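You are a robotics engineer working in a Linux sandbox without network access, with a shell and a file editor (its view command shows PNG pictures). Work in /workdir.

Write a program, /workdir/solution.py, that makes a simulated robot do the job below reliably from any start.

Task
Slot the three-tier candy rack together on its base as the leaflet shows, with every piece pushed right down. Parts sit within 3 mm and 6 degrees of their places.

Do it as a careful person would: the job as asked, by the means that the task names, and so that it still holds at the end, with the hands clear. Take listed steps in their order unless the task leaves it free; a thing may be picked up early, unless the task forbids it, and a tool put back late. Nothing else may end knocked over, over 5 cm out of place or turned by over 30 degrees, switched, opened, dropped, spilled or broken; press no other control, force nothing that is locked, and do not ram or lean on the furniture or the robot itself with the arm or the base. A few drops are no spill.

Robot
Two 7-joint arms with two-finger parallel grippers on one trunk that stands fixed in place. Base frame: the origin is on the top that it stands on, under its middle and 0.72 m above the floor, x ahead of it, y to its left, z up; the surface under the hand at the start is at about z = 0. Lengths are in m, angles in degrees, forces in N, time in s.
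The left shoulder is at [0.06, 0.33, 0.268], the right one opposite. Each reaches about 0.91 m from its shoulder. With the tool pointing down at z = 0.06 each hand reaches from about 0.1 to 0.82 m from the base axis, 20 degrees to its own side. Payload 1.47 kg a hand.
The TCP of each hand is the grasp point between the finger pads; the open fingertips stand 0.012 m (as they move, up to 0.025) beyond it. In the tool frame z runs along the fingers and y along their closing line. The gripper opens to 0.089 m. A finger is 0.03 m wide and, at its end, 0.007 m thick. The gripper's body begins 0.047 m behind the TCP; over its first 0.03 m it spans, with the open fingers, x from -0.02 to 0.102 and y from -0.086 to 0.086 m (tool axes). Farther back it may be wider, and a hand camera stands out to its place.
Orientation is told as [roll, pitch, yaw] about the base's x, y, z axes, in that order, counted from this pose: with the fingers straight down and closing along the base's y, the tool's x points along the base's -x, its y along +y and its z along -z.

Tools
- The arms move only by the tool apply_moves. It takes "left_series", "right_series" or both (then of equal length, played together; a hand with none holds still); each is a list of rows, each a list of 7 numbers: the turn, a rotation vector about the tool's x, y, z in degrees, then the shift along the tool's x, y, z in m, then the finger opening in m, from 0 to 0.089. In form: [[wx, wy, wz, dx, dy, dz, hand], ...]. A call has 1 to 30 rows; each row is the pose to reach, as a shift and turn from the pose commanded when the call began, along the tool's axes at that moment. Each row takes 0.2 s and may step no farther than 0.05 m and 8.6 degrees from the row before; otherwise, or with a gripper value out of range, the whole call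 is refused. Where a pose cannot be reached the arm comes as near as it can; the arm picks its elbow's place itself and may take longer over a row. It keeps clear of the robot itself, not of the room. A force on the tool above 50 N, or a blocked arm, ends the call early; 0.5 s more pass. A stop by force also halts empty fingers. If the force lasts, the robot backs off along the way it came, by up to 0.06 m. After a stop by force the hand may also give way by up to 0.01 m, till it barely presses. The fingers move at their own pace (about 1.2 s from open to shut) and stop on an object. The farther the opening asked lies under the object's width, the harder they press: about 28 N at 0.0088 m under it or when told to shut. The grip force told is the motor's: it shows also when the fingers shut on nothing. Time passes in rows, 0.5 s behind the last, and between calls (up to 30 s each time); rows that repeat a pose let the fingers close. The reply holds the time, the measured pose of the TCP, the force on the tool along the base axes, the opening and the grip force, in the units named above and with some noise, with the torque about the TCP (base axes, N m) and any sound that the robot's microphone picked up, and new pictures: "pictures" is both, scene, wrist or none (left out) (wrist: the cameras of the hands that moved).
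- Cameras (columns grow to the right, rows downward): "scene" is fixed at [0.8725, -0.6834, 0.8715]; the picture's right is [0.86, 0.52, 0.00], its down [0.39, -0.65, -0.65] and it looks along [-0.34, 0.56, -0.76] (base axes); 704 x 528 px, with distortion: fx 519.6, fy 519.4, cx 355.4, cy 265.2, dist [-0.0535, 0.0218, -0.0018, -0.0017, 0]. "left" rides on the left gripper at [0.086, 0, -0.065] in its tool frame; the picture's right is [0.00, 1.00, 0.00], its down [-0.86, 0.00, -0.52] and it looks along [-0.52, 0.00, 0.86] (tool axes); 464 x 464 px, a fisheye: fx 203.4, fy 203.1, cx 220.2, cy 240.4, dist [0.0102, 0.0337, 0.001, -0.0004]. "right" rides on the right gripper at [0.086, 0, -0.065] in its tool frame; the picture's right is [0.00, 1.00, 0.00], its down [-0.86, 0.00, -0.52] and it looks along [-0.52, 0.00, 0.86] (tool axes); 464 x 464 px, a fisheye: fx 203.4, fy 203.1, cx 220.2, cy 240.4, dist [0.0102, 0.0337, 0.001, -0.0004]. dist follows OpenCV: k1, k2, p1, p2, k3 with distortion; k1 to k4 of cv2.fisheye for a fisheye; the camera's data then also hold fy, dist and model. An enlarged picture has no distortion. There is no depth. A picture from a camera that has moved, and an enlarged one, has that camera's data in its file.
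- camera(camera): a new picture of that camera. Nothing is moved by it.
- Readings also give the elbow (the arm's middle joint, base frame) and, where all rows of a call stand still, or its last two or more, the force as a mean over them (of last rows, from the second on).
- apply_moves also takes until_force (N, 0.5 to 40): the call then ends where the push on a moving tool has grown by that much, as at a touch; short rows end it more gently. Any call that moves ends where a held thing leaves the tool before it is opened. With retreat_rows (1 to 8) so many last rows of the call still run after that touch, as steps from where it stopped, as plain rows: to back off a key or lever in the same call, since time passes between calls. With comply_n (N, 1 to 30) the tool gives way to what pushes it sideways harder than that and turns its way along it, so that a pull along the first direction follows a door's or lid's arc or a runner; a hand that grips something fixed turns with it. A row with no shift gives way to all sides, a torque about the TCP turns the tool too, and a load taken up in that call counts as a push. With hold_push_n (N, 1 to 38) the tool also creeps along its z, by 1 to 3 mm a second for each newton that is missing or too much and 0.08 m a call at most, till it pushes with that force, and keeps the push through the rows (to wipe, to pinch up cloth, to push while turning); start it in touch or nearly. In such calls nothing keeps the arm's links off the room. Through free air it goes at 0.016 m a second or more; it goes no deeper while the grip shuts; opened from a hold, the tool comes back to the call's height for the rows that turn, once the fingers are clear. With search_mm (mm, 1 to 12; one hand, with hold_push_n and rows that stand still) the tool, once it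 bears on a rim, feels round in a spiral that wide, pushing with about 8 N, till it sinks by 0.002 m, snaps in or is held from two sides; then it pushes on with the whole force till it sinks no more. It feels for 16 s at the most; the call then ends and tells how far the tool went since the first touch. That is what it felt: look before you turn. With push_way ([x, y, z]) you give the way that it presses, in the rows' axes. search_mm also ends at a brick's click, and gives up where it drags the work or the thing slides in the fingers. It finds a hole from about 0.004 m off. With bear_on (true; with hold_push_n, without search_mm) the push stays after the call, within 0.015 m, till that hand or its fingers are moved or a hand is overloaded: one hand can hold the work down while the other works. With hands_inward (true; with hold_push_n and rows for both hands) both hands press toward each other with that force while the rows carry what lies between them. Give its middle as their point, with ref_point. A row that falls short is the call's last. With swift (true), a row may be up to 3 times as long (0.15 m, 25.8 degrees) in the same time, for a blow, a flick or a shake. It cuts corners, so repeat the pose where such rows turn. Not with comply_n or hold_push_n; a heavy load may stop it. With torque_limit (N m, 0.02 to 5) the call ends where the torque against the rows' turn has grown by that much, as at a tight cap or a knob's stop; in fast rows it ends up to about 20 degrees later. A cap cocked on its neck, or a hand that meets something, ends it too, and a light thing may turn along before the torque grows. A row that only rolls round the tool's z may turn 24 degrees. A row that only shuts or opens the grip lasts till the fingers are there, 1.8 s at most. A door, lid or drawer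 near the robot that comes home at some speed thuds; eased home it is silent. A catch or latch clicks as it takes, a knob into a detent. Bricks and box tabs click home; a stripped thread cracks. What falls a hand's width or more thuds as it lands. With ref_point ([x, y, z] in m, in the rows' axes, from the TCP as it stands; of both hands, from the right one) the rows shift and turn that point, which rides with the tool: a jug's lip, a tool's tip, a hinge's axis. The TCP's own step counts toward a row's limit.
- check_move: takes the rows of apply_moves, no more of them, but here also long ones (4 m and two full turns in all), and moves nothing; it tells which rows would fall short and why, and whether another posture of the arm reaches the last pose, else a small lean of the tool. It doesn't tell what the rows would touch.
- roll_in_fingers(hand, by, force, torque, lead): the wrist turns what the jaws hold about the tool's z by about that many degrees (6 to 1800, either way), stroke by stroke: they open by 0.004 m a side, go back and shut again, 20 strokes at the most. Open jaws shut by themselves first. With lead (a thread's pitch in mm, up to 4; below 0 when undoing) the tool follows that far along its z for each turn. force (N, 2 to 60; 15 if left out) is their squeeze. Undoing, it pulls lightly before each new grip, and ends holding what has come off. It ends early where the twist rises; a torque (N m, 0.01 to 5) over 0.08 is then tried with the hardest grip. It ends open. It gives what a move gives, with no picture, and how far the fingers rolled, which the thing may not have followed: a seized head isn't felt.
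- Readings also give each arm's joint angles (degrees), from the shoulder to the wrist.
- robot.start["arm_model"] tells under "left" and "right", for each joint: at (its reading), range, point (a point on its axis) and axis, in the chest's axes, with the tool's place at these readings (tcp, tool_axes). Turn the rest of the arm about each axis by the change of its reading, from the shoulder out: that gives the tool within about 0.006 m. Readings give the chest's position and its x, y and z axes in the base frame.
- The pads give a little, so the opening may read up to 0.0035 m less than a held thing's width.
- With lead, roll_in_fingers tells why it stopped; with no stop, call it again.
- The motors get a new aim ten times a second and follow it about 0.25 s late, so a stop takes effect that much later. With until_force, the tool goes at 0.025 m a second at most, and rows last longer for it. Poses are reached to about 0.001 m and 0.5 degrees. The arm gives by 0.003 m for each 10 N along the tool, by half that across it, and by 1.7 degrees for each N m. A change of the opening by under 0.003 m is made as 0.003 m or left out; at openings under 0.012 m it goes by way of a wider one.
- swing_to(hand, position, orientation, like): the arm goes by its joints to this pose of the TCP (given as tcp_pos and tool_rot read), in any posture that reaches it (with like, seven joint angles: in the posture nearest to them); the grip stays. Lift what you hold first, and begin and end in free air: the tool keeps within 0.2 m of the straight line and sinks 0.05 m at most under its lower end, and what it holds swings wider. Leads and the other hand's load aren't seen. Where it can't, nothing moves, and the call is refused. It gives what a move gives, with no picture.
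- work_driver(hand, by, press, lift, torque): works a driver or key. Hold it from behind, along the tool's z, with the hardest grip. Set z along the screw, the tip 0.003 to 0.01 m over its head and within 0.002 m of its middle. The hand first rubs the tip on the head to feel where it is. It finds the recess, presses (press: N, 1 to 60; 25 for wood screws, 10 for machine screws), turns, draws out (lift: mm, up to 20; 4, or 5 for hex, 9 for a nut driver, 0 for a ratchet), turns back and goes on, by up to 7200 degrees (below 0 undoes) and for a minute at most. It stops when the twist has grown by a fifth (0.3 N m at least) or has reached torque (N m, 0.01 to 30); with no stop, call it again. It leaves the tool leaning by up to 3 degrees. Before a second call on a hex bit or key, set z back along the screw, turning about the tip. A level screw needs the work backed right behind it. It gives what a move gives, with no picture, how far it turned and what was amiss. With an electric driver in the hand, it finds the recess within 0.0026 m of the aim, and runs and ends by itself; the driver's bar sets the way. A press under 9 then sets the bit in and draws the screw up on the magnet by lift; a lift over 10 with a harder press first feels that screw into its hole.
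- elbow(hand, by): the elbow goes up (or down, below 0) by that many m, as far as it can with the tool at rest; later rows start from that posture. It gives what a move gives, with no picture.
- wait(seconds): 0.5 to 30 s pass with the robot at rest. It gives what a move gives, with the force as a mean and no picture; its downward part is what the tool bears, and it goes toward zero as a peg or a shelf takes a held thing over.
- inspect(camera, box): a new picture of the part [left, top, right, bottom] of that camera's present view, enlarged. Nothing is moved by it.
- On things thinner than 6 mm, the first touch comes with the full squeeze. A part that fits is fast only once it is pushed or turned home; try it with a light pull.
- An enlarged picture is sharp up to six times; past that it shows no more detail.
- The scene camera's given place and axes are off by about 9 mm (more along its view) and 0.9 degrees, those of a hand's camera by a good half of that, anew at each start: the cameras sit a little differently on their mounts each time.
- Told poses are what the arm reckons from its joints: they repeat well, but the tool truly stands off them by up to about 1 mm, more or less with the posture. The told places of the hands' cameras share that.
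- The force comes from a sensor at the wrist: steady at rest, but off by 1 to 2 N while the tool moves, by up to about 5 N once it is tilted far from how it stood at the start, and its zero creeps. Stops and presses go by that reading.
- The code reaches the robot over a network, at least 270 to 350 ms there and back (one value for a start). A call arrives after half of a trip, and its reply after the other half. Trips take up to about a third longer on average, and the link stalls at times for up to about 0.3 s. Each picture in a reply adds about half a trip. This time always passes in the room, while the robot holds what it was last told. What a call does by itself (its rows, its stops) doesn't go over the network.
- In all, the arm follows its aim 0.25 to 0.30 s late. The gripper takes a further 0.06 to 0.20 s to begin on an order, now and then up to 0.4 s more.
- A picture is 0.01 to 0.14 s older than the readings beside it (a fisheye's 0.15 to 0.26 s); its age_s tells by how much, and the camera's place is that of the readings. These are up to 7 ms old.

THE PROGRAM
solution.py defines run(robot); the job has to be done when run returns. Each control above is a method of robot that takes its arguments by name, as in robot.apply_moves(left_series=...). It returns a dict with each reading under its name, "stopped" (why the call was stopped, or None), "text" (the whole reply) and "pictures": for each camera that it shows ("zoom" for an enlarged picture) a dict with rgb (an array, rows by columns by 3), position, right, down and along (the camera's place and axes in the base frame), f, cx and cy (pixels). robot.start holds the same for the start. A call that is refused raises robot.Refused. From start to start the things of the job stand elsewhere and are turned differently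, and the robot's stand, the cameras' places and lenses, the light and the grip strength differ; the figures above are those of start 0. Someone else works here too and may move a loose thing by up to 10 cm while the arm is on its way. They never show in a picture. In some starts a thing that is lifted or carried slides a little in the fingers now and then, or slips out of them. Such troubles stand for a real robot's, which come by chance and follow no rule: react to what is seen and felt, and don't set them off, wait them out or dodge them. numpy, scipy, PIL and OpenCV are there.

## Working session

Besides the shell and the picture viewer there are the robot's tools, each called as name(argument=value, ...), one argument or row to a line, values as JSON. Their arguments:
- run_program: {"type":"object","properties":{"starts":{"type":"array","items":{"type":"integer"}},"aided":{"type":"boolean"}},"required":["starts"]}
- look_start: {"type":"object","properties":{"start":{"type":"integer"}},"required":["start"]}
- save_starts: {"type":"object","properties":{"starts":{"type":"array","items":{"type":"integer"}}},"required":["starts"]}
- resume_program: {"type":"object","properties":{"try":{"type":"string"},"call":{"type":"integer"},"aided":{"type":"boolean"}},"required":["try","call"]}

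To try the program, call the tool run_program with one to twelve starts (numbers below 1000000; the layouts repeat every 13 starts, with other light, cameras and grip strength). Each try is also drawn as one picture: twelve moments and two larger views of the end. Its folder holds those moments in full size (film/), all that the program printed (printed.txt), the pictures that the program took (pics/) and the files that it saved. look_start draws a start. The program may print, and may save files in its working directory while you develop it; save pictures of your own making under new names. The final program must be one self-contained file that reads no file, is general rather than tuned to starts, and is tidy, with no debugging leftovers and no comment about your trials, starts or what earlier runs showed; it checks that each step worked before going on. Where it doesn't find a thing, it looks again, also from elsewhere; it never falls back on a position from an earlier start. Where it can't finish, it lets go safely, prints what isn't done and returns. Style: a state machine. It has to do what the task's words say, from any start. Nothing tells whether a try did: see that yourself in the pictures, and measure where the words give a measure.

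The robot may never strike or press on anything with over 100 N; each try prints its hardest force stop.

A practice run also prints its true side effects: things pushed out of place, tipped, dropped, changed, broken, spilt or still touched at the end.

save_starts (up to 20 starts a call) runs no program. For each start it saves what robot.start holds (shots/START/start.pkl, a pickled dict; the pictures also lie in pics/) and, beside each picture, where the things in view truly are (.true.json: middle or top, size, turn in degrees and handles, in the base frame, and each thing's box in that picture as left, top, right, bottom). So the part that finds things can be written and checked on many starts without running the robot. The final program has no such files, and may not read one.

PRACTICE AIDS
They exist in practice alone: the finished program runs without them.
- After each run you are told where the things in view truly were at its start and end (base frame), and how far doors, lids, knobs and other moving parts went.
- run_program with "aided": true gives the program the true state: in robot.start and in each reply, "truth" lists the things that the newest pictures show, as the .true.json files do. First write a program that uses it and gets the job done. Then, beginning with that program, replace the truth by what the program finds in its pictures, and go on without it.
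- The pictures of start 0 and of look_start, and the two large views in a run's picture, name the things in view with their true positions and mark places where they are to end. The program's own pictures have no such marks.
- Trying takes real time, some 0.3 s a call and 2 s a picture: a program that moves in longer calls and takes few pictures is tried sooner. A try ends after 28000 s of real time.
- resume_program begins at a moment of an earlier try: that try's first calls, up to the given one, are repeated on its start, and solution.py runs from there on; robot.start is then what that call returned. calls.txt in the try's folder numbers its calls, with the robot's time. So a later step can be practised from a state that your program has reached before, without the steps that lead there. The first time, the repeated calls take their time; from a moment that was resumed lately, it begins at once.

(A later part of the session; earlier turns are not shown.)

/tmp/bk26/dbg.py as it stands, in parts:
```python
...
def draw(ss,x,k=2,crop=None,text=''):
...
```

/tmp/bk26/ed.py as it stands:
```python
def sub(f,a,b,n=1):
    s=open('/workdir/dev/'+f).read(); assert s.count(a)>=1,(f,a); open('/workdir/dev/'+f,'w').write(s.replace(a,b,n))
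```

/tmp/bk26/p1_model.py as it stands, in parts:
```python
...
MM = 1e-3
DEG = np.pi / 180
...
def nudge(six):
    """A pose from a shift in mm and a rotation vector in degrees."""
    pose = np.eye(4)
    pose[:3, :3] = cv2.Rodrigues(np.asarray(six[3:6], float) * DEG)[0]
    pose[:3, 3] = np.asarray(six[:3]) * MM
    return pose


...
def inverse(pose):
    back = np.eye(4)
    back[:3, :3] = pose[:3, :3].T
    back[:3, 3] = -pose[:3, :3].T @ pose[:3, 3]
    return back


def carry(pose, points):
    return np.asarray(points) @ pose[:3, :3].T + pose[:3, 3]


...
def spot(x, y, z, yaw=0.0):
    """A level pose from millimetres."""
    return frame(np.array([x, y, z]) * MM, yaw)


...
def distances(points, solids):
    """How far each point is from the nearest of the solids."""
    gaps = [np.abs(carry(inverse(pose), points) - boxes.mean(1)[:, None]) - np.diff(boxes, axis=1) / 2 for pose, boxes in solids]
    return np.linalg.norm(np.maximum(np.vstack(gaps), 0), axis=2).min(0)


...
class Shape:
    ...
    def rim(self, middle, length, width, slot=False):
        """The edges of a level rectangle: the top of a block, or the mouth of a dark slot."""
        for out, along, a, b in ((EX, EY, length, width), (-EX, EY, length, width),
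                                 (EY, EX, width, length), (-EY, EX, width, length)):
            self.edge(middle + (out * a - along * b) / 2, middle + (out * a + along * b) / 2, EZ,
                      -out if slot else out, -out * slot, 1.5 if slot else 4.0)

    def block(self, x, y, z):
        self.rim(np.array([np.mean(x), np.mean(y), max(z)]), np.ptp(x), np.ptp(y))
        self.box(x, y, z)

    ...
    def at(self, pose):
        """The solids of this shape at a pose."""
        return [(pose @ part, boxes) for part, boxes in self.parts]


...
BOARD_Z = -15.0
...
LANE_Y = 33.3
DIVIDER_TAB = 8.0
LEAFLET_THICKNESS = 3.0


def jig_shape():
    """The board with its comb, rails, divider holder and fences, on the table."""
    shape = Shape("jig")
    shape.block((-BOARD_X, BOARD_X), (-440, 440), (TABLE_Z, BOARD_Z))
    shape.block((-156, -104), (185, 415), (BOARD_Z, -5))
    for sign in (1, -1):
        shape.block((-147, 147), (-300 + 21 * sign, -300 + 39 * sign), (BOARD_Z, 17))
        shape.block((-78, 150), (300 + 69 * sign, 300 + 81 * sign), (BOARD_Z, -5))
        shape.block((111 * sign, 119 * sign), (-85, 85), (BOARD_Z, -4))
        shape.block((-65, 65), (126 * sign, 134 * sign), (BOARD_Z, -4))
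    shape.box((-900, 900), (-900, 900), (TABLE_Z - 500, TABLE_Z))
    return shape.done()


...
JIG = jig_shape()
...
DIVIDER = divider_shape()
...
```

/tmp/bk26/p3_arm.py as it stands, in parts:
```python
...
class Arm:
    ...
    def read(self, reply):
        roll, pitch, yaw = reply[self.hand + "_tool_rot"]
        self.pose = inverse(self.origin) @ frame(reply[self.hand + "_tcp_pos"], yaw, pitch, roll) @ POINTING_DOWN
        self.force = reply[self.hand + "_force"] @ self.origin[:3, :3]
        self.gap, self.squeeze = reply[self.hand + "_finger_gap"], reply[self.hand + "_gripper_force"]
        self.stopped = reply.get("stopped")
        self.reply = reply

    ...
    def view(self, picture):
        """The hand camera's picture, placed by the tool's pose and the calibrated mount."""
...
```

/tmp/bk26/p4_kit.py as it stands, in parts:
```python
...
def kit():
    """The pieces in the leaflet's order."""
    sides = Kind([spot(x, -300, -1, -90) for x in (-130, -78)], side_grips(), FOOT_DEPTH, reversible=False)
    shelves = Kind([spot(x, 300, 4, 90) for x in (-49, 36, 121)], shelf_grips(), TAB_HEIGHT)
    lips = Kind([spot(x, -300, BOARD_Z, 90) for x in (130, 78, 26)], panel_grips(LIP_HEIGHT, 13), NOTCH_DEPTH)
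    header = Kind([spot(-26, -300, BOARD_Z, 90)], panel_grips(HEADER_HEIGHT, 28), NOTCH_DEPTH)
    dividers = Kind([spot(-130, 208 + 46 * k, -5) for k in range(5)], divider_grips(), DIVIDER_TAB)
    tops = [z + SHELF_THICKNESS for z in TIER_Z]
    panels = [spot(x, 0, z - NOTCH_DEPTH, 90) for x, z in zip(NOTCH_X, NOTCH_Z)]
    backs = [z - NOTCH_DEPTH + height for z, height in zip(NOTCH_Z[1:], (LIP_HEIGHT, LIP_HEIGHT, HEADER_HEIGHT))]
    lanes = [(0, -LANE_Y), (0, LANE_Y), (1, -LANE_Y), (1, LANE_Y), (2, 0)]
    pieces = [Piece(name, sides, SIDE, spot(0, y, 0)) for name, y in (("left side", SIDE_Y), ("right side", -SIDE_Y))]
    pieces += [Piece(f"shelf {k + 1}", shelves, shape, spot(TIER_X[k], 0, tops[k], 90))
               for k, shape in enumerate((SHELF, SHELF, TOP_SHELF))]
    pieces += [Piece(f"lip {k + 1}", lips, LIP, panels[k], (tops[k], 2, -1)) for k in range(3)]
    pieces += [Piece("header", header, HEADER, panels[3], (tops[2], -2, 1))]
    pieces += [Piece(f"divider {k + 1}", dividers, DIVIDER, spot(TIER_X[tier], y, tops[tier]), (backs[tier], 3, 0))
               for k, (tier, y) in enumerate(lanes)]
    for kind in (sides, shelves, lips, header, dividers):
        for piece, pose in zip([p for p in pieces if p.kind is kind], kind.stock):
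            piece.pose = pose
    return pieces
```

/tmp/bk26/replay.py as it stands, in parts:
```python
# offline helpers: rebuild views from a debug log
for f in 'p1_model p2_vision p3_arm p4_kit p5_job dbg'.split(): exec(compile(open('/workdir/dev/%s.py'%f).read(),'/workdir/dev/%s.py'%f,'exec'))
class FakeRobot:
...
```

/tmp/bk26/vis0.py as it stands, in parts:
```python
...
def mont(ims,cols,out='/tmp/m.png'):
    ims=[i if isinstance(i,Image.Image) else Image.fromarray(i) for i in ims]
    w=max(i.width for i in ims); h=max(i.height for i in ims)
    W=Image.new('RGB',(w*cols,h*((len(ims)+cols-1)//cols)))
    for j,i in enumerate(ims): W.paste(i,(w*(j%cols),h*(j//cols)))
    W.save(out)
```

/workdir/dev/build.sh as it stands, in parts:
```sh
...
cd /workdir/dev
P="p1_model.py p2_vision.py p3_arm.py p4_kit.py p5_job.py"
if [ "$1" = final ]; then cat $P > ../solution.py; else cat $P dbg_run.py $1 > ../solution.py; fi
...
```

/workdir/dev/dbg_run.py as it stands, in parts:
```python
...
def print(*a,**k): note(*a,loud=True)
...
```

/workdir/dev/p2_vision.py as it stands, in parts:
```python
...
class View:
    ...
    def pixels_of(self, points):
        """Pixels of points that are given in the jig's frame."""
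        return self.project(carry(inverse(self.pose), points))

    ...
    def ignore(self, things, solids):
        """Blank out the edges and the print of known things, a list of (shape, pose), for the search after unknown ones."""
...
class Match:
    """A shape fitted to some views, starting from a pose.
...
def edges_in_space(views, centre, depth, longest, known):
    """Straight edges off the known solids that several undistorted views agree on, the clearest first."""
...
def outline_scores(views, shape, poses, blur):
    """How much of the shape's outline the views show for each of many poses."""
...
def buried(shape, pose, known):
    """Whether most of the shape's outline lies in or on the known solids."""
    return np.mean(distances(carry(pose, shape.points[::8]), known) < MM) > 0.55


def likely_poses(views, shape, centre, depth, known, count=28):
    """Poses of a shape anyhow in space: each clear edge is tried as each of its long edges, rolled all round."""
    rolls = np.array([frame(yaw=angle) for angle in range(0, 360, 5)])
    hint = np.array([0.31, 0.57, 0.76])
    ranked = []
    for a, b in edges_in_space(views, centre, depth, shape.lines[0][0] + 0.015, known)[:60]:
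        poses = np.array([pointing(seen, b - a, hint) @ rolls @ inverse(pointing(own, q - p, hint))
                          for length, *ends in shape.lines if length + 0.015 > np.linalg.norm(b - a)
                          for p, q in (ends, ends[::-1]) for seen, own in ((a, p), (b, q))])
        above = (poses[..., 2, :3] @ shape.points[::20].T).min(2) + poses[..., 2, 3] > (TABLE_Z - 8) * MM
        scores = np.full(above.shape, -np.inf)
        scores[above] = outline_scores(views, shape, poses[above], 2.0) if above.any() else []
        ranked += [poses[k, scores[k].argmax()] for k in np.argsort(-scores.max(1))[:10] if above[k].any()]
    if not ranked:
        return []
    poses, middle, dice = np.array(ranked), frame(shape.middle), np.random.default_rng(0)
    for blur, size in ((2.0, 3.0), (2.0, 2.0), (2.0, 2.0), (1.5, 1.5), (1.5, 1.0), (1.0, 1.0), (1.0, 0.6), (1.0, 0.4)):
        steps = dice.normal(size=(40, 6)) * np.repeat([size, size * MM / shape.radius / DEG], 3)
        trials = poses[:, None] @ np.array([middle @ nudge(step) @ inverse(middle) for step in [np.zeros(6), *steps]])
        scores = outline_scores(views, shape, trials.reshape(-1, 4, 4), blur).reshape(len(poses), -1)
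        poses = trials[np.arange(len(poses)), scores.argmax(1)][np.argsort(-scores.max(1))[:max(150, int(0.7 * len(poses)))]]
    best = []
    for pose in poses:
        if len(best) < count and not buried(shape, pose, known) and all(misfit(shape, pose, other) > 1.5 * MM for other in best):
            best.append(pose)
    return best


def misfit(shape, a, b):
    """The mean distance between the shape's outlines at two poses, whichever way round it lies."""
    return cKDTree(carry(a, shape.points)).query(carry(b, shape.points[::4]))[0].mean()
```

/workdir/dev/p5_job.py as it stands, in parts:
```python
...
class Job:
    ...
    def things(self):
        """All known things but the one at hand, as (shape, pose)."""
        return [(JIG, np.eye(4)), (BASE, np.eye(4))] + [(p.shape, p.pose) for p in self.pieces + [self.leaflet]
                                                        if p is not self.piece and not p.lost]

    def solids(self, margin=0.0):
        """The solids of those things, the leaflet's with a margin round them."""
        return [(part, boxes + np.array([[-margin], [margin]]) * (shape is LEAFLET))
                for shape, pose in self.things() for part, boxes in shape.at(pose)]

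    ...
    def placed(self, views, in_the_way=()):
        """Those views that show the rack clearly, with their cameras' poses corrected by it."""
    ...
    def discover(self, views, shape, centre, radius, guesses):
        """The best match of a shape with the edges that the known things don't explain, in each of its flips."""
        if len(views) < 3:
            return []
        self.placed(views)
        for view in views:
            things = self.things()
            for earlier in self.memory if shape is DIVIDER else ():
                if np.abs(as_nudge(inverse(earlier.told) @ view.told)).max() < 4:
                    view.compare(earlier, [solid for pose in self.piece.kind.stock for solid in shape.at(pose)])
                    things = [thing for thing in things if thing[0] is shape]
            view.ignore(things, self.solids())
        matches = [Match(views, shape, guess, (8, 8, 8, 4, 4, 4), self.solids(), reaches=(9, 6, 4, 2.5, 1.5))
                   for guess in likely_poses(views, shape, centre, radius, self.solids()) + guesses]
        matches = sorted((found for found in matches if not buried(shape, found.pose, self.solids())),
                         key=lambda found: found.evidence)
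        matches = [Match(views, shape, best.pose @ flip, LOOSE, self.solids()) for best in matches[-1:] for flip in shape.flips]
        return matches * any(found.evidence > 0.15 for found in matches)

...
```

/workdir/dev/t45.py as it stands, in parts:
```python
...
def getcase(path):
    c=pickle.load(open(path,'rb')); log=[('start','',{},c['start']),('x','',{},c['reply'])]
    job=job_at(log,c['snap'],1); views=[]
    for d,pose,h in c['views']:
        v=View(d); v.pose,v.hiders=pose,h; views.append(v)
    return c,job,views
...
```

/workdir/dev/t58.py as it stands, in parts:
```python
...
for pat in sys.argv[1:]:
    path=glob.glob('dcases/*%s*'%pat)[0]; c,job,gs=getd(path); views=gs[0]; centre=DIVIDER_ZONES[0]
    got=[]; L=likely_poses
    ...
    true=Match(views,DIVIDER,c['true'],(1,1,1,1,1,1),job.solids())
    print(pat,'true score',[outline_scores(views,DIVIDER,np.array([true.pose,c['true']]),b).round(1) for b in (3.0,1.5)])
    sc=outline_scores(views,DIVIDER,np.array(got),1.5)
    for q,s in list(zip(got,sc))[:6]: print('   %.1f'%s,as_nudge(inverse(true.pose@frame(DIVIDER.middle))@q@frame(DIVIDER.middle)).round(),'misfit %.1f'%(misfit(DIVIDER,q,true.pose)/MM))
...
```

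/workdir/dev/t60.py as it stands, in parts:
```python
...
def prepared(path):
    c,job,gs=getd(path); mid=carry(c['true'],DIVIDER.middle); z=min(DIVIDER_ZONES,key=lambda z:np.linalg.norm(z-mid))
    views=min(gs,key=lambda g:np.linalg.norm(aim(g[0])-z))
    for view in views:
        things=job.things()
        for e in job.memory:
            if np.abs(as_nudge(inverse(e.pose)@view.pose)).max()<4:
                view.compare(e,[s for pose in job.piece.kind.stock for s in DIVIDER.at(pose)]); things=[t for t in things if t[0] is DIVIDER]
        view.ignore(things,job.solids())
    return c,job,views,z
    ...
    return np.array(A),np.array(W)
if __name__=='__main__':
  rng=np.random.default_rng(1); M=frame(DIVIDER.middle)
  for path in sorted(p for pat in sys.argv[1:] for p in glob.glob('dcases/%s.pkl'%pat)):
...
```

```bash
cd /workdir/dev; cat > t63.py <<'E'
exec(open('t60.py').read().replace("__name__=='__main__':\n  rng","0:\n  rng").replace("    for view in views:\n        things=job.things()","    job.placed(views)\n    for view in views:\n        things=job.things()").replace('inverse(e.pose)@view.pose','inverse(e.told)@view.told'))
c,job,views,z=prepared(glob.glob('dcases/*%s*'%sys.argv[1])[0])
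es=edges_in_space(views,z,0.2,0.051,job.solids()); ims=[]
for i,(a,b) in enumerate(es[:30]): print(i,(a/MM).round(),(b/MM).round(),'%.0f'%(distances(np.array([a,b]),DIVIDER.at(c['true'])).max()/MM))
ps=likely_poses(views,DIVIDER,z,0.2,job.solids())
print([round(float(s),1) for s in outline_scores(views,DIVIDER,np.array([c['true']]+ps),1.0)]); print([(carry(p,DIVIDER.middle)/MM).round().tolist() for p in ps[:12]])
for v in views[:4]:
    t=v.tensor[...,0]+v.tensor[...,2]; im=(v.data['rgb']*0.5+np.clip(t,0,2)[...,None]*60).clip(0,255).astype(np.uint8)
    im=Image.fromarray(im); d=ImageDraw.Draw(im)
    for i,(a,b) in enumerate(es[:20]): d.line([tuple(q) for q in v.pixels_of(np.array([a,b]))],fill='red')
    ims.append(im)
mont(ims,4)
E
python t63.py 121_446
```

```text
0 [-115.  311.   -2.] [-110.  260.   -2.] 234
1 [-154.  222.   -9.] [-154.  187.   -1.] 184
2 [-154.  245.    4.] [-157.  281.   -2.] 222
3 [-114.  313.    5.] [-111.  264.   -7.] 232
4 [-155.  230.   -5.] [-152.  188.   -0.] 187
5 [-141.  242.    8.] [-149.  290.   -7.] 229
6 [-111.  215.   -1.] [-117.  247.   -4.] 184
7 [-117.  295.    1.] [-140.  297.   -4.] 230
8 [-154.  215.   -6.] [-154.  186.    1.] 178
9 [-112.  278.   -0.] [-114.  297.   -6.] 224
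10 [-145.  216.   -2.] [-150.  253.   -7.] 201
11 [-117.  272.   -8.] [-113.  239.    2.] 206
12 [-116.  295.    1.] [-142.  297.   -5.] 231
13 [-119.  297.   -4.] [-137.  296.    1.] 226
14 [-55. 111. 161.] [-70. 111. 160.] 1
15 [-151.  188.    8.] [-151.  217.    6.] 170
16 [-51. 109. 163.] [-74. 109. 165.] 4
17 [-51. 110. 164.] [-71. 111. 162.] 2
18 [-154.  227.    2.] [-155.  193.   -9.] 180
19 [-50. 112. 161.] [-71. 111. 162.] 1
20 [-146.  219.   14.] [-143.  194.   21.] 164
21 [-146.  253.   17.] [-146.  202.   15.] 186
22 [-116.  246.   -1.] [-112.  218.   -7.] 181
23 [-130.  295.  -10.] [-132.  260.   -1.] 228
24 [-143.  190.   18.] [-146.  220.   12.] 166
25 [-119.  205.   -4.] [-138.  205.   -0.] 161
26 [-117.  297.   -8.] [-138.  295.    4.] 226
27 [-117.  249.    2.] [-142.  251.   -6.] 196
28 [-154.  279.    5.] [-153.  256.    7.] 216
29 [-147.  265.   11.] [-146.  246.   26.] 199
[8.7, 30.7, 30.2, 29.1, 28.7, 28.0, 28.0, 27.8, 27.6, 27.5, 27.5, 27.3, 26.9, 26.8, 26.6, 24.8, 23.4, 21.8, 21.8, 20.7, 20.5, 20.3, 20.0, 19.9, 19.6, 19.4, 19.1, 18.9, 18.7]
[[-128.0, 231.0, -6.0], [-127.0, 277.0, -5.0], [-132.0, 231.0, -5.0], [-133.0, 231.0, -6.0], [-126.0, 276.0, -4.0], [-132.0, 231.0, -4.0], [-127.0, 231.0, -4.0], [-127.0, 231.0, -5.0], [-130.0, 277.0, -4.0], [-132.0, 232.0, -3.0], [-132.0, 277.0, -5.0], [-127.0, 231.0, -4.0]]
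```

```bash
cd /workdir/dev; python - <<'E'
exec(open('ed.py').read())
sub('p1_model.py','''    shape.block((-156, -104), (185, 415), (BOARD_Z, -5))
''','''    shape.block((-156, -104), (185, 415), (BOARD_Z, -5))
    for y in HOLDER_Y:
        shape.rim(np.array([-130, y, -5]), 24.6, 6.6, slot=True)
''')
sub('p1_model.py','DIVIDER_TAB = 8.0\n','DIVIDER_TAB = 8.0\nHOLDER_Y = (208.0, 254.0, 300.0, 346.0, 392.0)\n')
sub('p4_kit.py','[spot(-130, 208 + 46 * k, -5) for k in range(5)]','[spot(-130, y, -5) for y in HOLDER_Y]')
sub('p5_job.py','if thing[0] is shape]','if thing[0] in (shape, JIG)]')
s=open('p2_vision.py').read()
a=s.index('    for blur, size in ((2.0, 3.0)'); b=s.index('def misfit(')
s=s[:a]+'''    for blur, size, crowd in ((2.0, 3.0, 150), (2.0, 2.0, 100), (2.0, 2.0, 80), (1.5, 1.5, 60),
                              (1.5, 1.0, 50), (1.0, 1.0, 40), (1.0, 0.6, 30), (1.0, 0.4, 30)):
        steps = dice.normal(size=(40, 6)) * np.repeat([size, size * MM / shape.radius / DEG], 3)
        trials = poses[:, None] @ np.array([middle @ nudge(step) @ inverse(middle) for step in [np.zeros(6), *steps]])
        scores = outline_scores(views, shape, trials.reshape(-1, 4, 4), blur).reshape(len(poses), -1)
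        poses = trials[np.arange(len(poses)), scores.argmax(1)][np.argsort(-scores.max(1))]
        places = (poses @ middle)[:, :3, 3]
        better_nearby = np.tril(np.linalg.norm(places[:, None] - places, axis=2) < 0.03, -1).sum(1)
        poses = poses[better_nearby < crowd][:4 * crowd]
    best = []
    for pose in poses:
        if len(best) < count and not buried(shape, pose, known) and all(misfit(shape, pose, other) > 1.5 * MM for other in best):
            best.append(pose)
    return best


'''+s[b:]
open('p2_vision.py','w').write(s)
E
python t57.py '027_start12[0-2]*' '027_start12[45]*' > /tmp/a.txt 2>&1 & python t57.py '027_start12[36]*' > /tmp/b.txt 2>&1; wait; cat /tmp/a.txt /tmp/b.txt
```

```text
ok   027_start120_304_divider1    zone y0.07 true ev 1.10 seen 0.59 | found ev 1.06 err 1.4 | false 0.07 | edges 491 near [0, 1, 2, 3, 4, 5] t 20
NONE 027_start120_304_divider1    zone y0.30 true ev 0.00 seen 0.00 | found - | false 0.00 | edges 341 near [] t 12
ok   027_start121_446_divider3    zone y0.07 true ev 1.03 seen 0.57 | found ev 1.04 err 1.4 | false 0.00 | edges 565 near [6, 7, 9, 11, 12, 14] t 19
NONE 027_start121_446_divider3    zone y0.30 true ev 0.15 seen 0.29 | found - | false 0.00 | edges 458 near [] t 13
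ok   027_start122_413_divider4    zone y0.07 true ev 1.08 seen 0.47 | found ev 1.09 err 1.1 | false 0.00 | edges 581 near [0, 1, 4, 5, 6, 8] t 20
ok   027_start124_315_divider1    zone y0.07 true ev 1.21 seen 0.56 | found ev 1.15 err 1.8 | false 0.00 | edges 564 near [0, 1, 2, 3, 4, 5] t 18
NONE 027_start124_315_divider1    zone y0.30 true ev 0.25 seen 0.30 | found - | false 0.00 | edges 599 near [] t 16
ok   027_start125_343_divider1    zone y0.07 true ev 0.74 seen 0.56 | found ev 0.73 err 1.4 | false 0.00 | edges 502 near [1, 3, 4, 5, 6, 7] t 24
NONE 027_start125_343_divider1    zone y0.30 true ev 0.18 seen 0.29 | found - | false 0.00 | edges 504 near [] t 18
ok   027_start123_315_divider1    zone y0.07 true ev 1.21 seen 0.56 | found ev 1.17 err 2.4 | false 0.01 | edges 646 near [0, 1, 2, 3, 5, 6] t 19
ok   027_start123_427_divider2    zone y0.07 true ev 1.05 seen 0.55 | found ev 1.01 err 2.4 | false 0.00 | edges 619 near [0, 1, 4, 9, 11, 21] t 18
ok   027_start123_514_divider4    zone y0.07 true ev 1.19 seen 0.55 | found ev 1.18 err 1.8 | false 0.00 | edges 596 near [1, 2, 3, 4, 7, 8] t 17
NONE 027_start123_514_divider4    zone y0.30 true ev 0.16 seen 0.30 | found - | false 0.00 | edges 562 near [] t 20
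NONE 027_start123_608_divider5    zone y0.07 true ev 0.79 seen 0.58 | found - | false 0.00 | edges 520 near [] t 18
BAD  027_start123_608_divider5    zone y0.30 true ev 1.17 seen 0.58 | found ev 1.10 err 3.8 | false -0.26 | edges 549 near [0, 1, 2, 3, 4, 5] t 16
ok   027_start123_672_divider5    zone y0.30 true ev 1.32 seen 0.56 | found ev 1.32 err 2.6 | false -0.26 | edges 533 near [4, 5, 6, 7, 8, 9] t 19
ok   027_start126_378_divider1    zone y0.07 true ev 0.85 seen 0.47 | found ev 0.88 err 0.6 | false 0.00 | edges 513 near [1, 2, 3, 4, 5, 7] t 18
ok   027_start126_413_divider2    zone y0.07 true ev 1.21 seen 0.55 | found ev 1.20 err 0.6 | false 0.00 | edges 506 near [0, 1, 2, 3, 4, 8] t 22
```

```bash
cd /workdir/dev; python t55.py 023_start43 023_start44 023_start49 022_start44 2>&1 | grep '^\*' | cut -c1-100; (python t45.py '*' > /tmp/c45.txt 2>&1 &) ; cat t22.py
```

```text
* 4 a [-12. -24.] sup 0.82 ev 0.14 seen 0.30 err [ 0.06  1.04 -0.04] slip [ 10.26  -4.44  -0.29 -11.
* 8 a [-14. -24.] sup 0.81 ev 0.12 seen 0.30 err [-0.27  1.42  0.2 ] slip [  9.98  -4.26  -0.05 -11.
* 4 a [-10. -22.] sup 0.95 ev 0.26 seen 0.31 err [-0.52  0.03 -0.43] slip [ 13.1   -4.69  -1.53 -11.
* 6 a [-14. -24.] sup 0.95 ev 0.26 seen 0.32 err [ 0.59 -0.11 -0.5 ] slip [ 13.35  -4.67  -1.31 -10.
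* 9 a [ -8. -26.] sup 0.91 ev 0.23 seen 0.32 err [ 0.17 -0.17 -0.18] slip [ 14.65  -4.26  -1.25 -10.
* 1 a [-12. -30.] sup 0.82 ev 0.15 seen 0.32 err [0.9  2.57 0.13] slip [  9.84  -3.47   2.29 -10.53 
* 2 a [-10. -32.] sup 0.95 ev 0.28 seen 0.34 err [-0.35  0.42 -0.46] slip [ 16.55  -4.35  -0.58 -10.
* 5 a [ -4. -14.] sup 0.93 ev 0.21 seen 0.26 err [-0.45  0.13 -0.6 ] slip [  6.41  -0.61  -2.18  -3.
* 8 a [ -4. -16.] sup 0.95 ev 0.22 seen 0.26 err [-0.69  0.5  -1.52] slip [  6.64  -0.65  -2.3   -3.
* 10 a [ -4. -12.] sup 0.93 ev 0.21 seen 0.26 err [-0.53  0.22 -1.6 ] slip [  6.9   -0.66  -2.44  -3
* 4 a [ -4. -14.] sup 0.97 ev 0.24 seen 0.26 err [-0.47  0.6  -0.55] slip [  6.12  -0.68  -1.79  -3.
* 5 a [ -4. -14.] sup 0.95 ev 0.22 seen 0.26 err [ 0.14  0.48 -0.61] slip [  6.85  -0.52  -2.13  -3.
* 11 a [ -6. -14.] sup 0.95 ev 0.21 seen 0.26 err [ 0.4   0.2  -0.19] slip [  6.54  -0.48  -1.8   -3
* 4 a [ -4. -18.] sup 0.93 ev 0.20 seen 0.26 err [ 0.39  0.34 -0.57] slip [  6.51  -0.59  -1.54  -3.
* 12 a [-2.  2.] sup 0.82 ev 0.19 seen 0.41 err [ 0.91 -1.04  0.19] slip [-0.7   0.69 -0.39  0.7  -0
* 7 a [-2. -2.] sup 0.96 ev 0.70 seen 0.91 err [ 0.04  0.65 -0.36] slip [-0.15  0.55 -0.85  0.49 -0.
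* 3 a [-2.  0.] sup 0.93 ev 0.25 seen 0.31 err [ 0.74  0.48 -0.24] slip [ 1.34  0.7  -2.52 -0.15 -0.
* 9 a [4. 0.] sup 0.84 ev 0.19 seen 0.42 err [-0.14  0.28 -1.08] slip [-0.06  1.14 -2.06  0.88 -0.29
exec(open('replay.py').read())
for run in sys.argv[1:]:
    log,states,ms=load(run)
    st=[s for s in states if s['name']=='scout'][0]
    job=job_at(log,st['before'],st['n0']-1)
    views=[zoom_at(job,log,n) for n in range(st['n0'],st['n1']) if log[n][0]=='inspect']
    job.look_from=lambda *a,**k:views; job.work_with=lambda a:None; t0=time.time()
    job.scout(); L=job.leaflet
    print(run,L.lost or ((L.pose[:3,3]/MM).round(),Rotation.from_matrix(L.pose[:3,:3]).as_euler('xyz',degrees=True).round()),'t %.0f'%(time.time()-t0),job.choose().__name__,job.piece.name)
    if job.piece is L:
        a=job.plan(); s=L.pose@job.grip.pose; print('    ',a.hand,L.kind.grips.index(job.grip),(job.grip.pose[:3,3]/MM).round(),'at',(s[:3,3]/MM).round(),'z',s[:3,2],'x',s[:3,0],a.chain.solve(s).round(),(L.goal-L.pose)[:3,3])
```

```bash
sleep 420; cd /workdir/dev; wc -l /tmp/c45.txt; grep -c '^ok' /tmp/c45.txt; grep -v '^ok' /tmp/c45.txt | cut -c1-190; pgrep -f t45.py | wc -l
```

```text
81 /tmp/c45.txt
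58
NONE 020_start27_43_leftside            true ev 0.53 | - | false ev 0.00 sup 0.81 in 0.78 near 0.92 min 0.0 t 32
NONE 020_start32_58_rightside           true ev 0.02 | - | false ev -0.79 sup 0.40 in 0.00 near 0.00 min 21.0 t 32
NONE 020_start47_421_leftside           true ev -1.18 | - | false ev -0.19 sup 0.21 in 0.49 near 0.68 min 0.0 t 25
NONE 022_start43_283_lip3               true ev 1.02 | - | false ev -0.13 sup 0.60 in 0.50 near 0.79 min 0.0 t 34
NONE 022_start44_326_lip2               true ev 0.68 | - | false ev 0.00 sup 0.56 in 0.33 near 0.58 min 0.0 t 17
NONE 022_start44_62_rightside           true ev 0.09 | - | false ev -1.07 sup 0.30 in 0.03 near 0.04 min 0.0 t 23
NONE 022_start45_308_divider2           true ev 0.83 | - | false ev 0.00 sup 0.92 in 0.84 near 1.00 min 0.0 t 17
BAD  022_start49_161_lip2               true ev 1.16 | ev 0.59 sup 0.85 in 0.09 near 0.10 min 0.0 err 14.5 | false ev 0.52 sup 0.82 in 0.62 near 0.67 min 0.0 t 33
NONE 022_start50_291_header             true ev 0.72 | - | false ev -0.94 sup 0.47 in 0.00 near 0.00 min 7.3 t 27
BAD  023_start43_210_header             true ev 1.23 | ev 0.87 sup 0.81 in 0.52 near 0.72 min 0.0 err 6.3 | false ev -0.20 sup 0.64 in 0.67 near 0.80 min 0.0 t 27
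BAD  023_start44_350_header             true ev 1.19 | ev 0.48 sup 0.77 in 0.52 near 0.73 min 0.0 err 8.1 | false ev -0.23 sup 0.48 in 0.37 near 0.41 min 0.0 t 25
NONE 023_start49_427_divider1           true ev 0.34 | - | false ev 0.00 sup 0.87 in 0.82 near 0.97 min 0.0 t 16
NONE 023_start49_476_divider1           true ev 0.62 | - | false ev 0.09 sup 0.72 in 0.81 near 0.90 min 0.0 t 20
NONE 023_start53_274_divider3           true ev 0.71 | - | false ev 0.00 sup 0.94 in 0.68 near 0.96 min 0.0 t 20
NONE 023_start53_292_divider3           true ev 0.73 | - | false ev 0.00 sup 0.96 in 0.59 near 0.99 min 0.0 t 16
NONE 023_start53_311_divider3           true ev 0.33 | - | false ev 0.03 sup 0.68 in 0.62 near 0.64 min 0.0 t 15
NONE 023_start53_368_divider3           true ev -0.17 | - | false ev 0.16 sup 0.71 in 0.58 near 0.70 min 0.0 t 11
NONE 023_start54_397_divider4           true ev 0.94 | - | false ev 0.00 sup 0.87 in 0.71 near 1.00 min 0.0 t 16
BAD  023_start54_449_divider4           true ev 0.83 | ev 0.16 sup 0.71 in 0.47 near 0.52 min 0.0 err 263.2 | false ev 0.20 sup 0.72 in 0.47 near 0.51 min 0.0 t 15
NONE 023_start54_510_divider4           true ev 1.05 | - | false ev 0.00 sup 0.92 in 0.40 near 0.90 min 0.0 t 12
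BAD  023_start58_300_divider5           true ev 1.41 | ev 0.15 sup 0.71 in 0.44 near 0.51 min 0.0 err 350.1 | false ev 0.40 sup 0.78 in 0.58 near 0.64 min 0.0 t 19
NONE 023_start58_321_divider5           true ev 1.32 | - | false ev 0.22 sup 0.75 in 0.73 near 0.78 min 0.0 t 21
NONE 023_start58_373_divider5           true ev 0.78 | - | false ev -0.04 sup 0.52 in 0.36 near 0.38 min 0.0 t 20
0
```

```bash
cd /workdir/dev; mkdir -p /tmp/old && cp /tmp/bk26/p?_*.py /tmp/old/; sed "s#/workdir/dev/%s.py'%f).read()#/tmp/old/%s.py'%f).read()#" replay.py > /tmp/old/replay.py; cp dbg.py /tmp/old/; sed "s#open('replay.py')#open('/tmp/old/replay.py')#" t45.py > t45old.py
grep -v '^ok' /tmp/c45.txt | awk '{print $2}' | grep -v divider > /tmp/bad.txt; python t45old.py $(cat /tmp/bad.txt) | cut -c1-190
```

```text
NONE 020_start27_43_leftside            true ev 0.53 | - | false ev 0.00 sup 0.77 in 0.78 near 0.92 min 0.0 t 25
NONE 020_start32_58_rightside           true ev 0.02 | - | false ev -0.56 sup 0.35 in 0.14 near 0.16 min 0.0 t 24
NONE 020_start47_421_leftside           true ev -1.18 | - | false ev -0.19 sup 0.21 in 0.49 near 0.68 min 0.0 t 25
BAD  022_start43_283_lip3               true ev 1.02 | ev 0.24 sup 0.80 in 0.82 near 0.95 min 0.0 err 208.2 | false ev 0.24 sup 0.80 in 0.82 near 0.95 min 0.0 t 25
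NONE 022_start44_326_lip2               true ev 0.68 | - | false ev 0.01 sup 0.44 in 0.39 near 0.53 min 0.0 t 16
NONE 022_start44_62_rightside           true ev 0.09 | - | false ev -1.22 sup 0.35 in 0.11 near 0.14 min 0.0 t 28
ok   022_start49_161_lip2               true ev 1.16 | ev 1.06 sup 0.95 in 0.13 near 0.21 min 0.0 err 0.0 | false ev 0.54 sup 0.82 in 0.59 near 0.67 min 0.0 t 28
NONE 022_start50_291_header             true ev 0.72 | - | false ev -1.27 sup 0.31 in 0.22 near 0.32 min 0.0 t 26
BAD  023_start43_210_header             true ev 1.23 | ev 1.15 sup 0.86 in 0.31 near 0.72 min 0.0 err 4.9 | false ev -1.23 sup 0.21 in 0.29 near 0.34 min 0.0 t 29
ok   023_start44_350_header             true ev 1.19 | ev 1.15 sup 0.86 in 0.19 near 0.44 min 0.0 err 0.3 | false ev -0.92 sup 0.19 in 0.22 near 0.26 min 0.0 t 21
```

```bash
cd /workdir/dev; cat > t64.py <<'E'
exec(open('t45.py').read().replace("__name__=='__main__'","0"))
ims=[]
for pat in sys.argv[1:]:
    c,job,views=getcase(glob.glob('cases/*%s*'%pat)[0]); p=job.piece; S=p.shape
    job.placed(views)
    for v in views: v.ignore(job.things(),job.solids())
    true=Match(views,S,c['true'],(2,2,2,1,1,1),job.solids()); T=true.pose
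    es=edges_in_space(views,c['centre'],0.2,S.lines[0][0]+0.015,job.solids())
    near=[(i,round(np.linalg.norm(a-b)/MM)) for i,(a,b) in enumerate(es) if distances(np.array([a,b]),S.at(T)).max()<4*MM]
    ps=likely_poses(views,S,c['centre'],0.2,job.solids())
    print(pat,'mid',(carry(T,S.middle)/MM).round(),'centre',(c['centre']/MM).round(),'ev %.2f'%true.evidence,'near',near[:7],'\n    true score',[outline_scores(views,S,np.array([T]),b).round(1)[0] for b in (2.,1.)],'found',outline_scores(views,S,np.array(ps),1.0).round(1)[:5],'best misfit',sorted((round(misfit(S,q,T)/MM,1),i) for i,q in enumerate(ps))[:2],flush=True)
    ims+=[draw([s],true.change,1,None,pat).resize((380,380)) for s in true.sightings]; ims+=[Image.new('RGB',(380,380))]*(-len(ims)%5)
mont(ims,5)
E
python t64.py 020_start27_43 022_start43_283 022_start44_326 022_start50_291
```

```text
020_start27_43 mid [-109. -231.   67.] centre [ -87. -169.   30.] ev 0.92 near [(150, 29), (157, 28), (158, 28), (165, 27), (221, 36), (230, 27), (250, 29)] 
    true score [np.float32(17.8), np.float32(20.7)] found [34.1 -1.  -1.7 -1.8 -1.8] best misfit [(np.float64(95.0), 19), (np.float64(106.4), 25)]
022_start43_283 mid [-33.   0. 122.] centre [-29.   0.  30.] ev 0.87 near [(26, 133), (28, 131), (63, 77), (78, 105), (85, 37), (89, 58), (105, 90)] 
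    true score [np.float32(14.1), np.float32(8.9)] found [18.8 18.6 18.3 17.4 17.1] best misfit [(np.float64(64.7), 13), (np.float64(64.9), 0)]
022_start44_326 mid [  52. -299.   41.] centre [  79. -302.   30.] ev 0.82 near [(0, 189), (1, 189), (2, 189), (3, 190), (35, 46), (49, 45), (50, 45)] 
    true score [np.float32(7.1), np.float32(0.2)] found [151.6 150.6 145.9 144.2 142.1] best misfit [(np.float64(173.0), 21), (np.float64(173.4), 24)]
022_start50_291 mid [ -54. -190.  115.] centre [-80. -66.  30.] ev 0.56 near [(101, 32), (108, 25), (118, 21), (119, 20), (121, 26), (124, 27), (129, 47)] 
    true score [np.float32(12.0), np.float32(8.9)] found [23.4 23.3 22.5 22.1 22. ] best misfit [(np.float64(179.8), 26), (np.float64(182.3), 15)]
```

View /tmp/m.png

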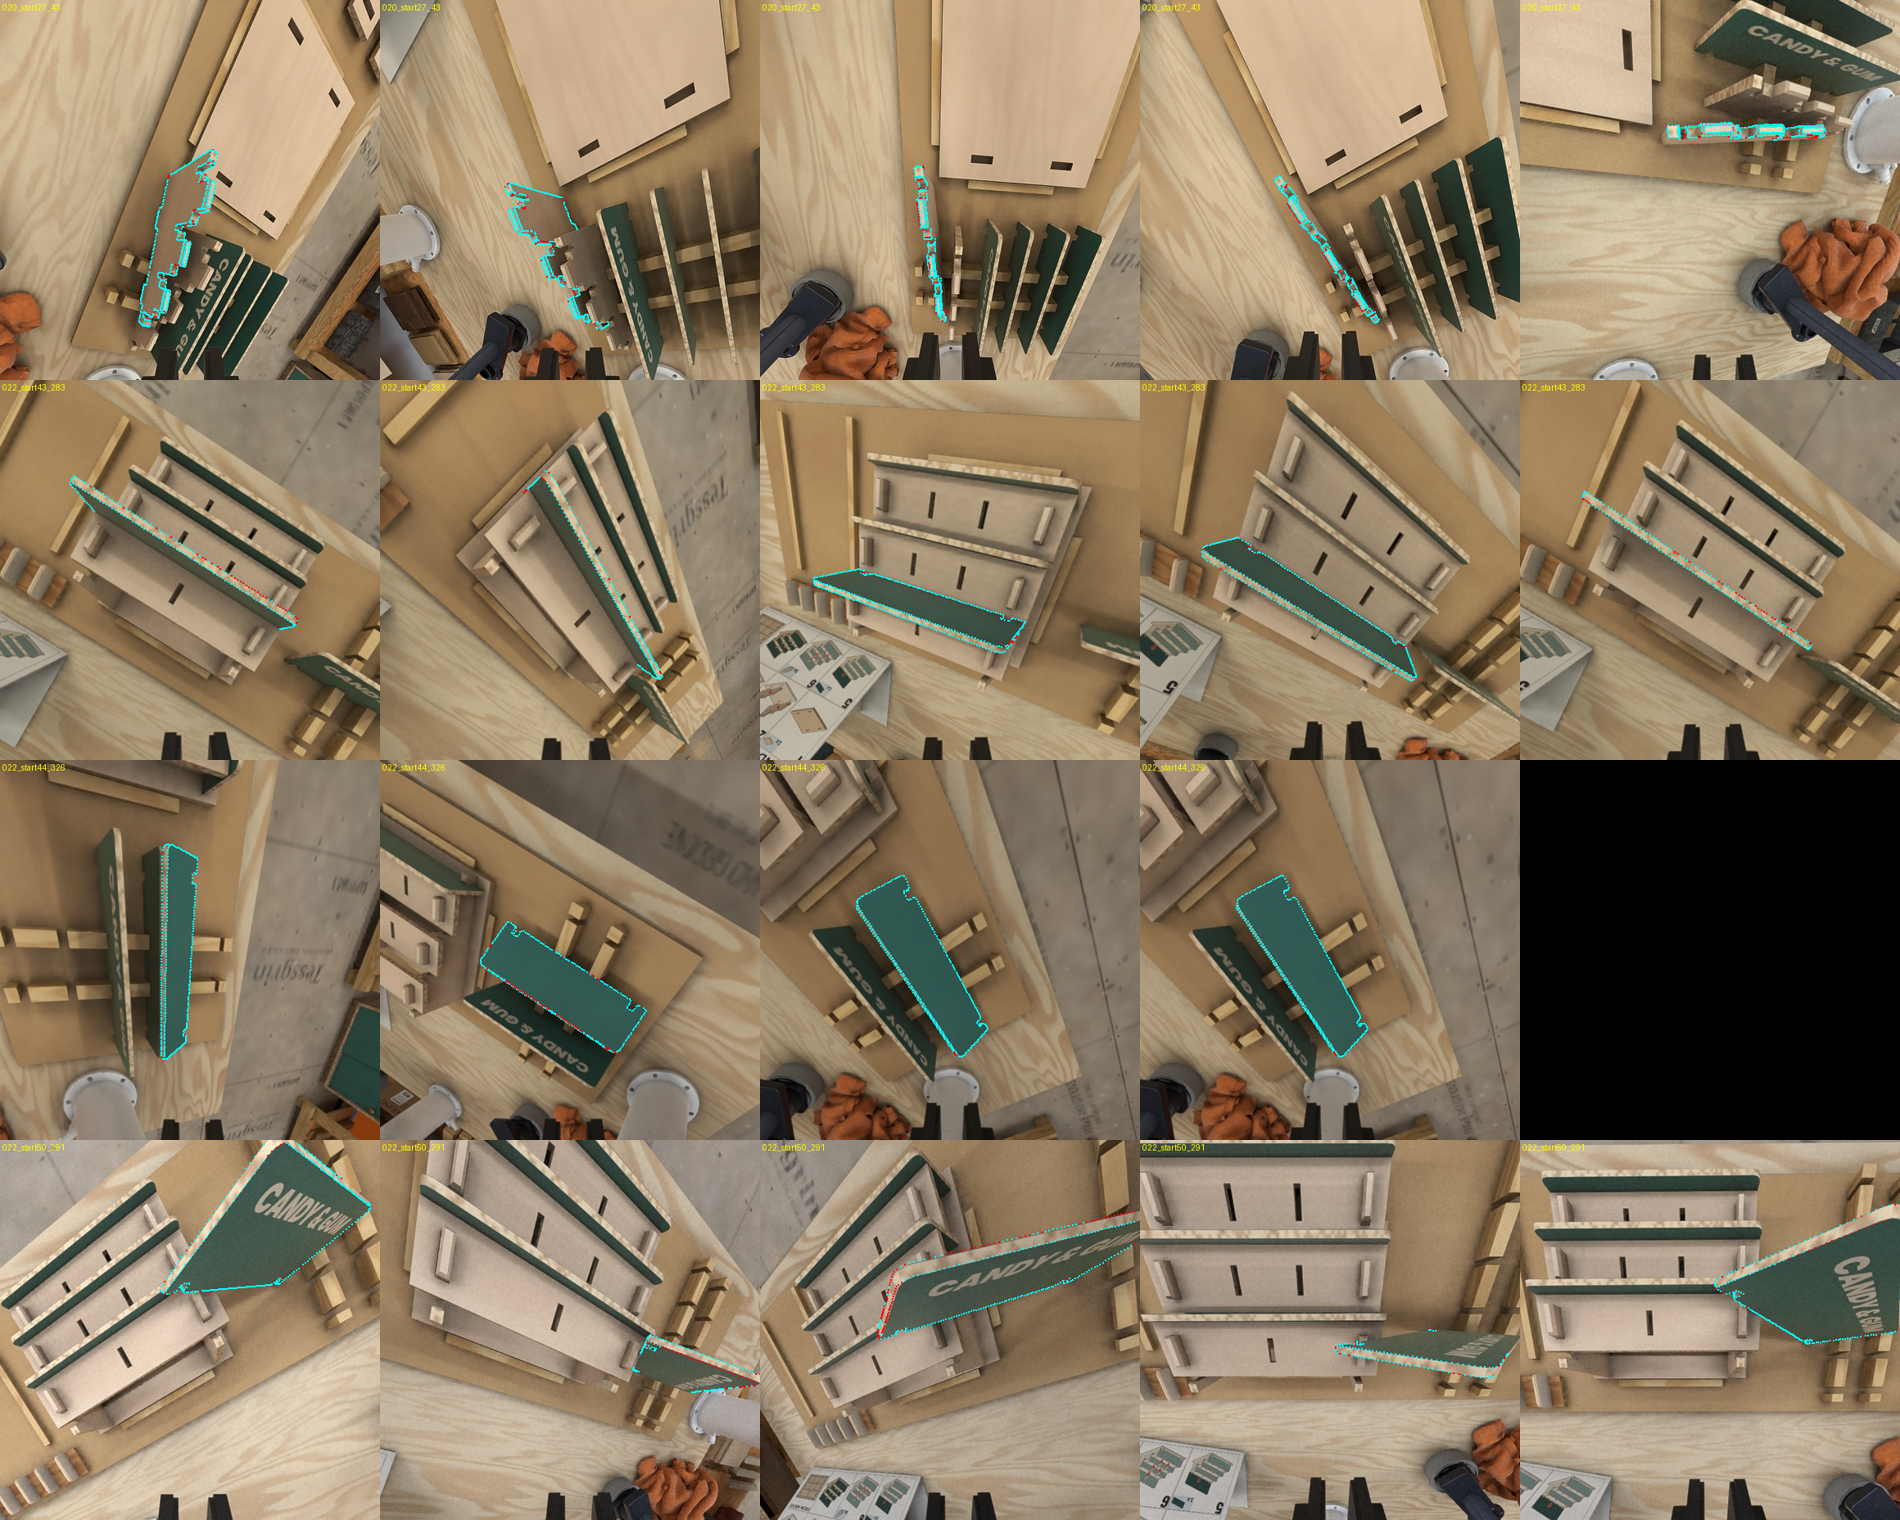

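```bash
cd /workdir/dev; sed -n '/^def segments/,$p' p2_vision.py
```

```text
def segments(view, longest):
    """The ends of the clearest unexplained straight edges in a picture, in brightness or in colour."""
    red, green, blue = np.moveaxis(np.sqrt(view.image), -1, 0)
    detector = cv2.createLineSegmentDetector(quant=1.0)
    found = [detector.detect(np.clip(255 * level, 0, 255).astype(np.uint8))[0]
             for level in (green, 0.2 + 1.5 * (red - blue) / (red + blue + 0.2))]
    ends = np.vstack([np.zeros((0, 4))] + [part.reshape(-1, 4) for part in found if part is not None]).reshape(-1, 2, 2)
    spans = ends[:, 1:] - ends[:, :1]
    lengths = np.linalg.norm(spans[:, 0], axis=1)
    clarity = view.agreement(ends[:, :1] + STATIONS[:, None] * spans, spans, 1.5).mean(1)
    merit = clarity * lengths * (lengths < longest)
    return ends[np.argsort(-merit)[:min(140, np.sum(merit > 0.5))]]


def edges_in_space(views, centre, depth, longest, known):
    """Straight edges off the known solids that several undistorted views agree on, the clearest first."""
    found = []
    for view in views:
        distance = np.linalg.norm(centre - view.pose[:3, 3])
        ranges, step = np.linspace(max(0.85 * distance - depth, 0.05), distance + depth, 200, retstep=True)
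        first, last = np.nonzero(np.abs(ranges - ranges[:, None]) < 0.85 * longest)
        for start, end in segments(view, longest / (0.6 * distance) * view.data["f"]):
            line = start + np.r_[0, STATIONS, 1][:, None] * (end - start)
            points = carry(view.pose, view.rays(line)[:, None] * ranges[:, None])
            within = (points[..., 2] > (TABLE_Z - 4) * MM) & (np.linalg.norm(points - centre, axis=2) < 1.2 * depth + longest / 2)
            i, j = (index[within[0, first] & within[-1, last]] for index in (first, last))
            lengths = np.linalg.norm(points[0, i] - points[-1, j], axis=1)
            keep = (lengths < longest) & (np.abs(i - j) * step < 0.85 * lengths)
            i, j, lengths = i[keep], j[keep], lengths[keep]
            if not len(i):
                continue
            picks = np.round((1 / ((1 - STATIONS) / ranges[i, None] + STATIONS / ranges[j, None]) - ranges[0]) / step).astype(int)
            votes = []
            for other in views:
                if other is not view:
                    seen = other.pixels_of(points)
                    field = other.sample(seen, other.slope_field(1.5)) * other.inside(seen)[..., None]
                    xx, xy, yy = field[np.arange(1, len(line) - 1), picks].mean(1).T
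                    wx, wy = (seen[-1, j] - seen[0, i]).T
                    votes.append(((xx - yy) * (wy * wy - wx * wx) - 4 * xy * wx * wy) / (wx * wx + wy * wy + 1e-12))
            votes = np.sort(votes, axis=0)[:-1].mean(0)
            best = votes.argmax()
            a, b = points[0, i[best]], points[-1, j[best]]
            if distances(np.linspace(a, b, 3), known).max() > 2.5 * MM:
                found.append((votes[best] * np.sqrt(lengths[best]), a, b))
    return [edge[1:] for edge in sorted(found, key=lambda edge: -edge[0])]


def outline_scores(views, shape, poses, blur):
    """How much of the shape's outline the views show for each of many poses."""
    pick = np.flatnonzero(~shape.rounded)
    pick = pick[::1 + len(pick) // 60]
    total = 0
    for view in views:
        placed = (inverse(view.pose) @ poses).astype(np.float32)
        turn, origin = placed[:, :3, :3].transpose(0, 2, 1), placed[:, None, :3, 3]
        points = shape.points[pick].astype(np.float32) @ turn + origin
        sight = (origin @ placed[:, :3, :3])[:, 0]
        facing = [sight @ normals[pick].T + np.sum(shape.points[pick] * normals[pick], 1) < 0
                  for normals in (shape.normal_a, shape.normal_b)]
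        pixels = view.project(points)
        ways = view.project(points + (MM * shape.ways[pick]).astype(np.float32) @ turn) - pixels
        extent = (facing[0] | facing[1]) * np.linalg.norm(ways, axis=2) * points[..., 2] / (MM * view.data["f"])
        total = total + np.sum((np.minimum(view.agreement(pixels, ways, blur), 0.6 / blur) - 0.2 / blur ** 2) * extent, 1)
    return total


def buried(shape, pose, known):
    """Whether most of the shape's outline lies in or on the known solids."""
    return np.mean(distances(carry(pose, shape.points[::8]), known) < MM) > 0.55


def likely_poses(views, shape, centre, depth, known, count=28):
    """Poses of a shape anyhow in space: each clear edge is tried as each of its long edges, rolled all round."""
    rolls = np.array([frame(yaw=angle) for angle in range(0, 360, 5)])
    hint = np.array([0.31, 0.57, 0.76])
    ranked = []
    for a, b in edges_in_space(views, centre, depth, shape.lines[0][0] + 0.015, known)[:60]:
        poses = np.array([pointing(seen, b - a, hint) @ rolls @ inverse(pointing(own, q - p, hint))
                          for length, *ends in shape.lines if length + 0.015 > np.linalg.norm(b - a)
                          for p, q in (ends, ends[::-1]) for seen, own in ((a, p), (b, q))])
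        above = (poses[..., 2, :3] @ shape.points[::20].T).min(2) + poses[..., 2, 3] > (TABLE_Z - 8) * MM
        scores = np.full(above.shape, -np.inf)
        scores[above] = outline_scores(views, shape, poses[above], 2.0) if above.any() else []
        ranked += [poses[k, scores[k].argmax()] for k in np.argsort(-scores.max(1))[:10] if above[k].any()]
    if not ranked:
        return []
    poses, middle, dice = np.array(ranked), frame(shape.middle), np.random.default_rng(0)
    for blur, size, crowd in ((2.0, 3.0, 150), (2.0, 2.0, 100), (2.0, 2.0, 80), (1.5, 1.5, 60),
                              (1.5, 1.0, 50), (1.0, 1.0, 40), (1.0, 0.6, 30), (1.0, 0.4, 30)):
        steps = dice.normal(size=(40, 6)) * np.repeat([size, size * MM / shape.radius / DEG], 3)
        trials = poses[:, None] @ np.array([middle @ nudge(step) @ inverse(middle) for step in [np.zeros(6), *steps]])
        scores = outline_scores(views, shape, trials.reshape(-1, 4, 4), blur).reshape(len(poses), -1)
        poses = trials[np.arange(len(poses)), scores.argmax(1)][np.argsort(-scores.max(1))]
        places = (poses @ middle)[:, :3, 3]
        better_nearby = np.tril(np.linalg.norm(places[:, None] - places, axis=2) < 0.03, -1).sum(1)
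        poses = poses[better_nearby < crowd][:4 * crowd]
    best = []
    for pose in poses:
        if len(best) < count and not buried(shape, pose, known) and all(misfit(shape, pose, other) > 1.5 * MM for other in best):
            best.append(pose)
    return best


def misfit(shape, a, b):
    """The mean distance between the shape's outlines at two poses, whichever way round it lies."""
    return cKDTree(carry(a, shape.points)).query(carry(b, shape.points[::4]))[0].mean()
```

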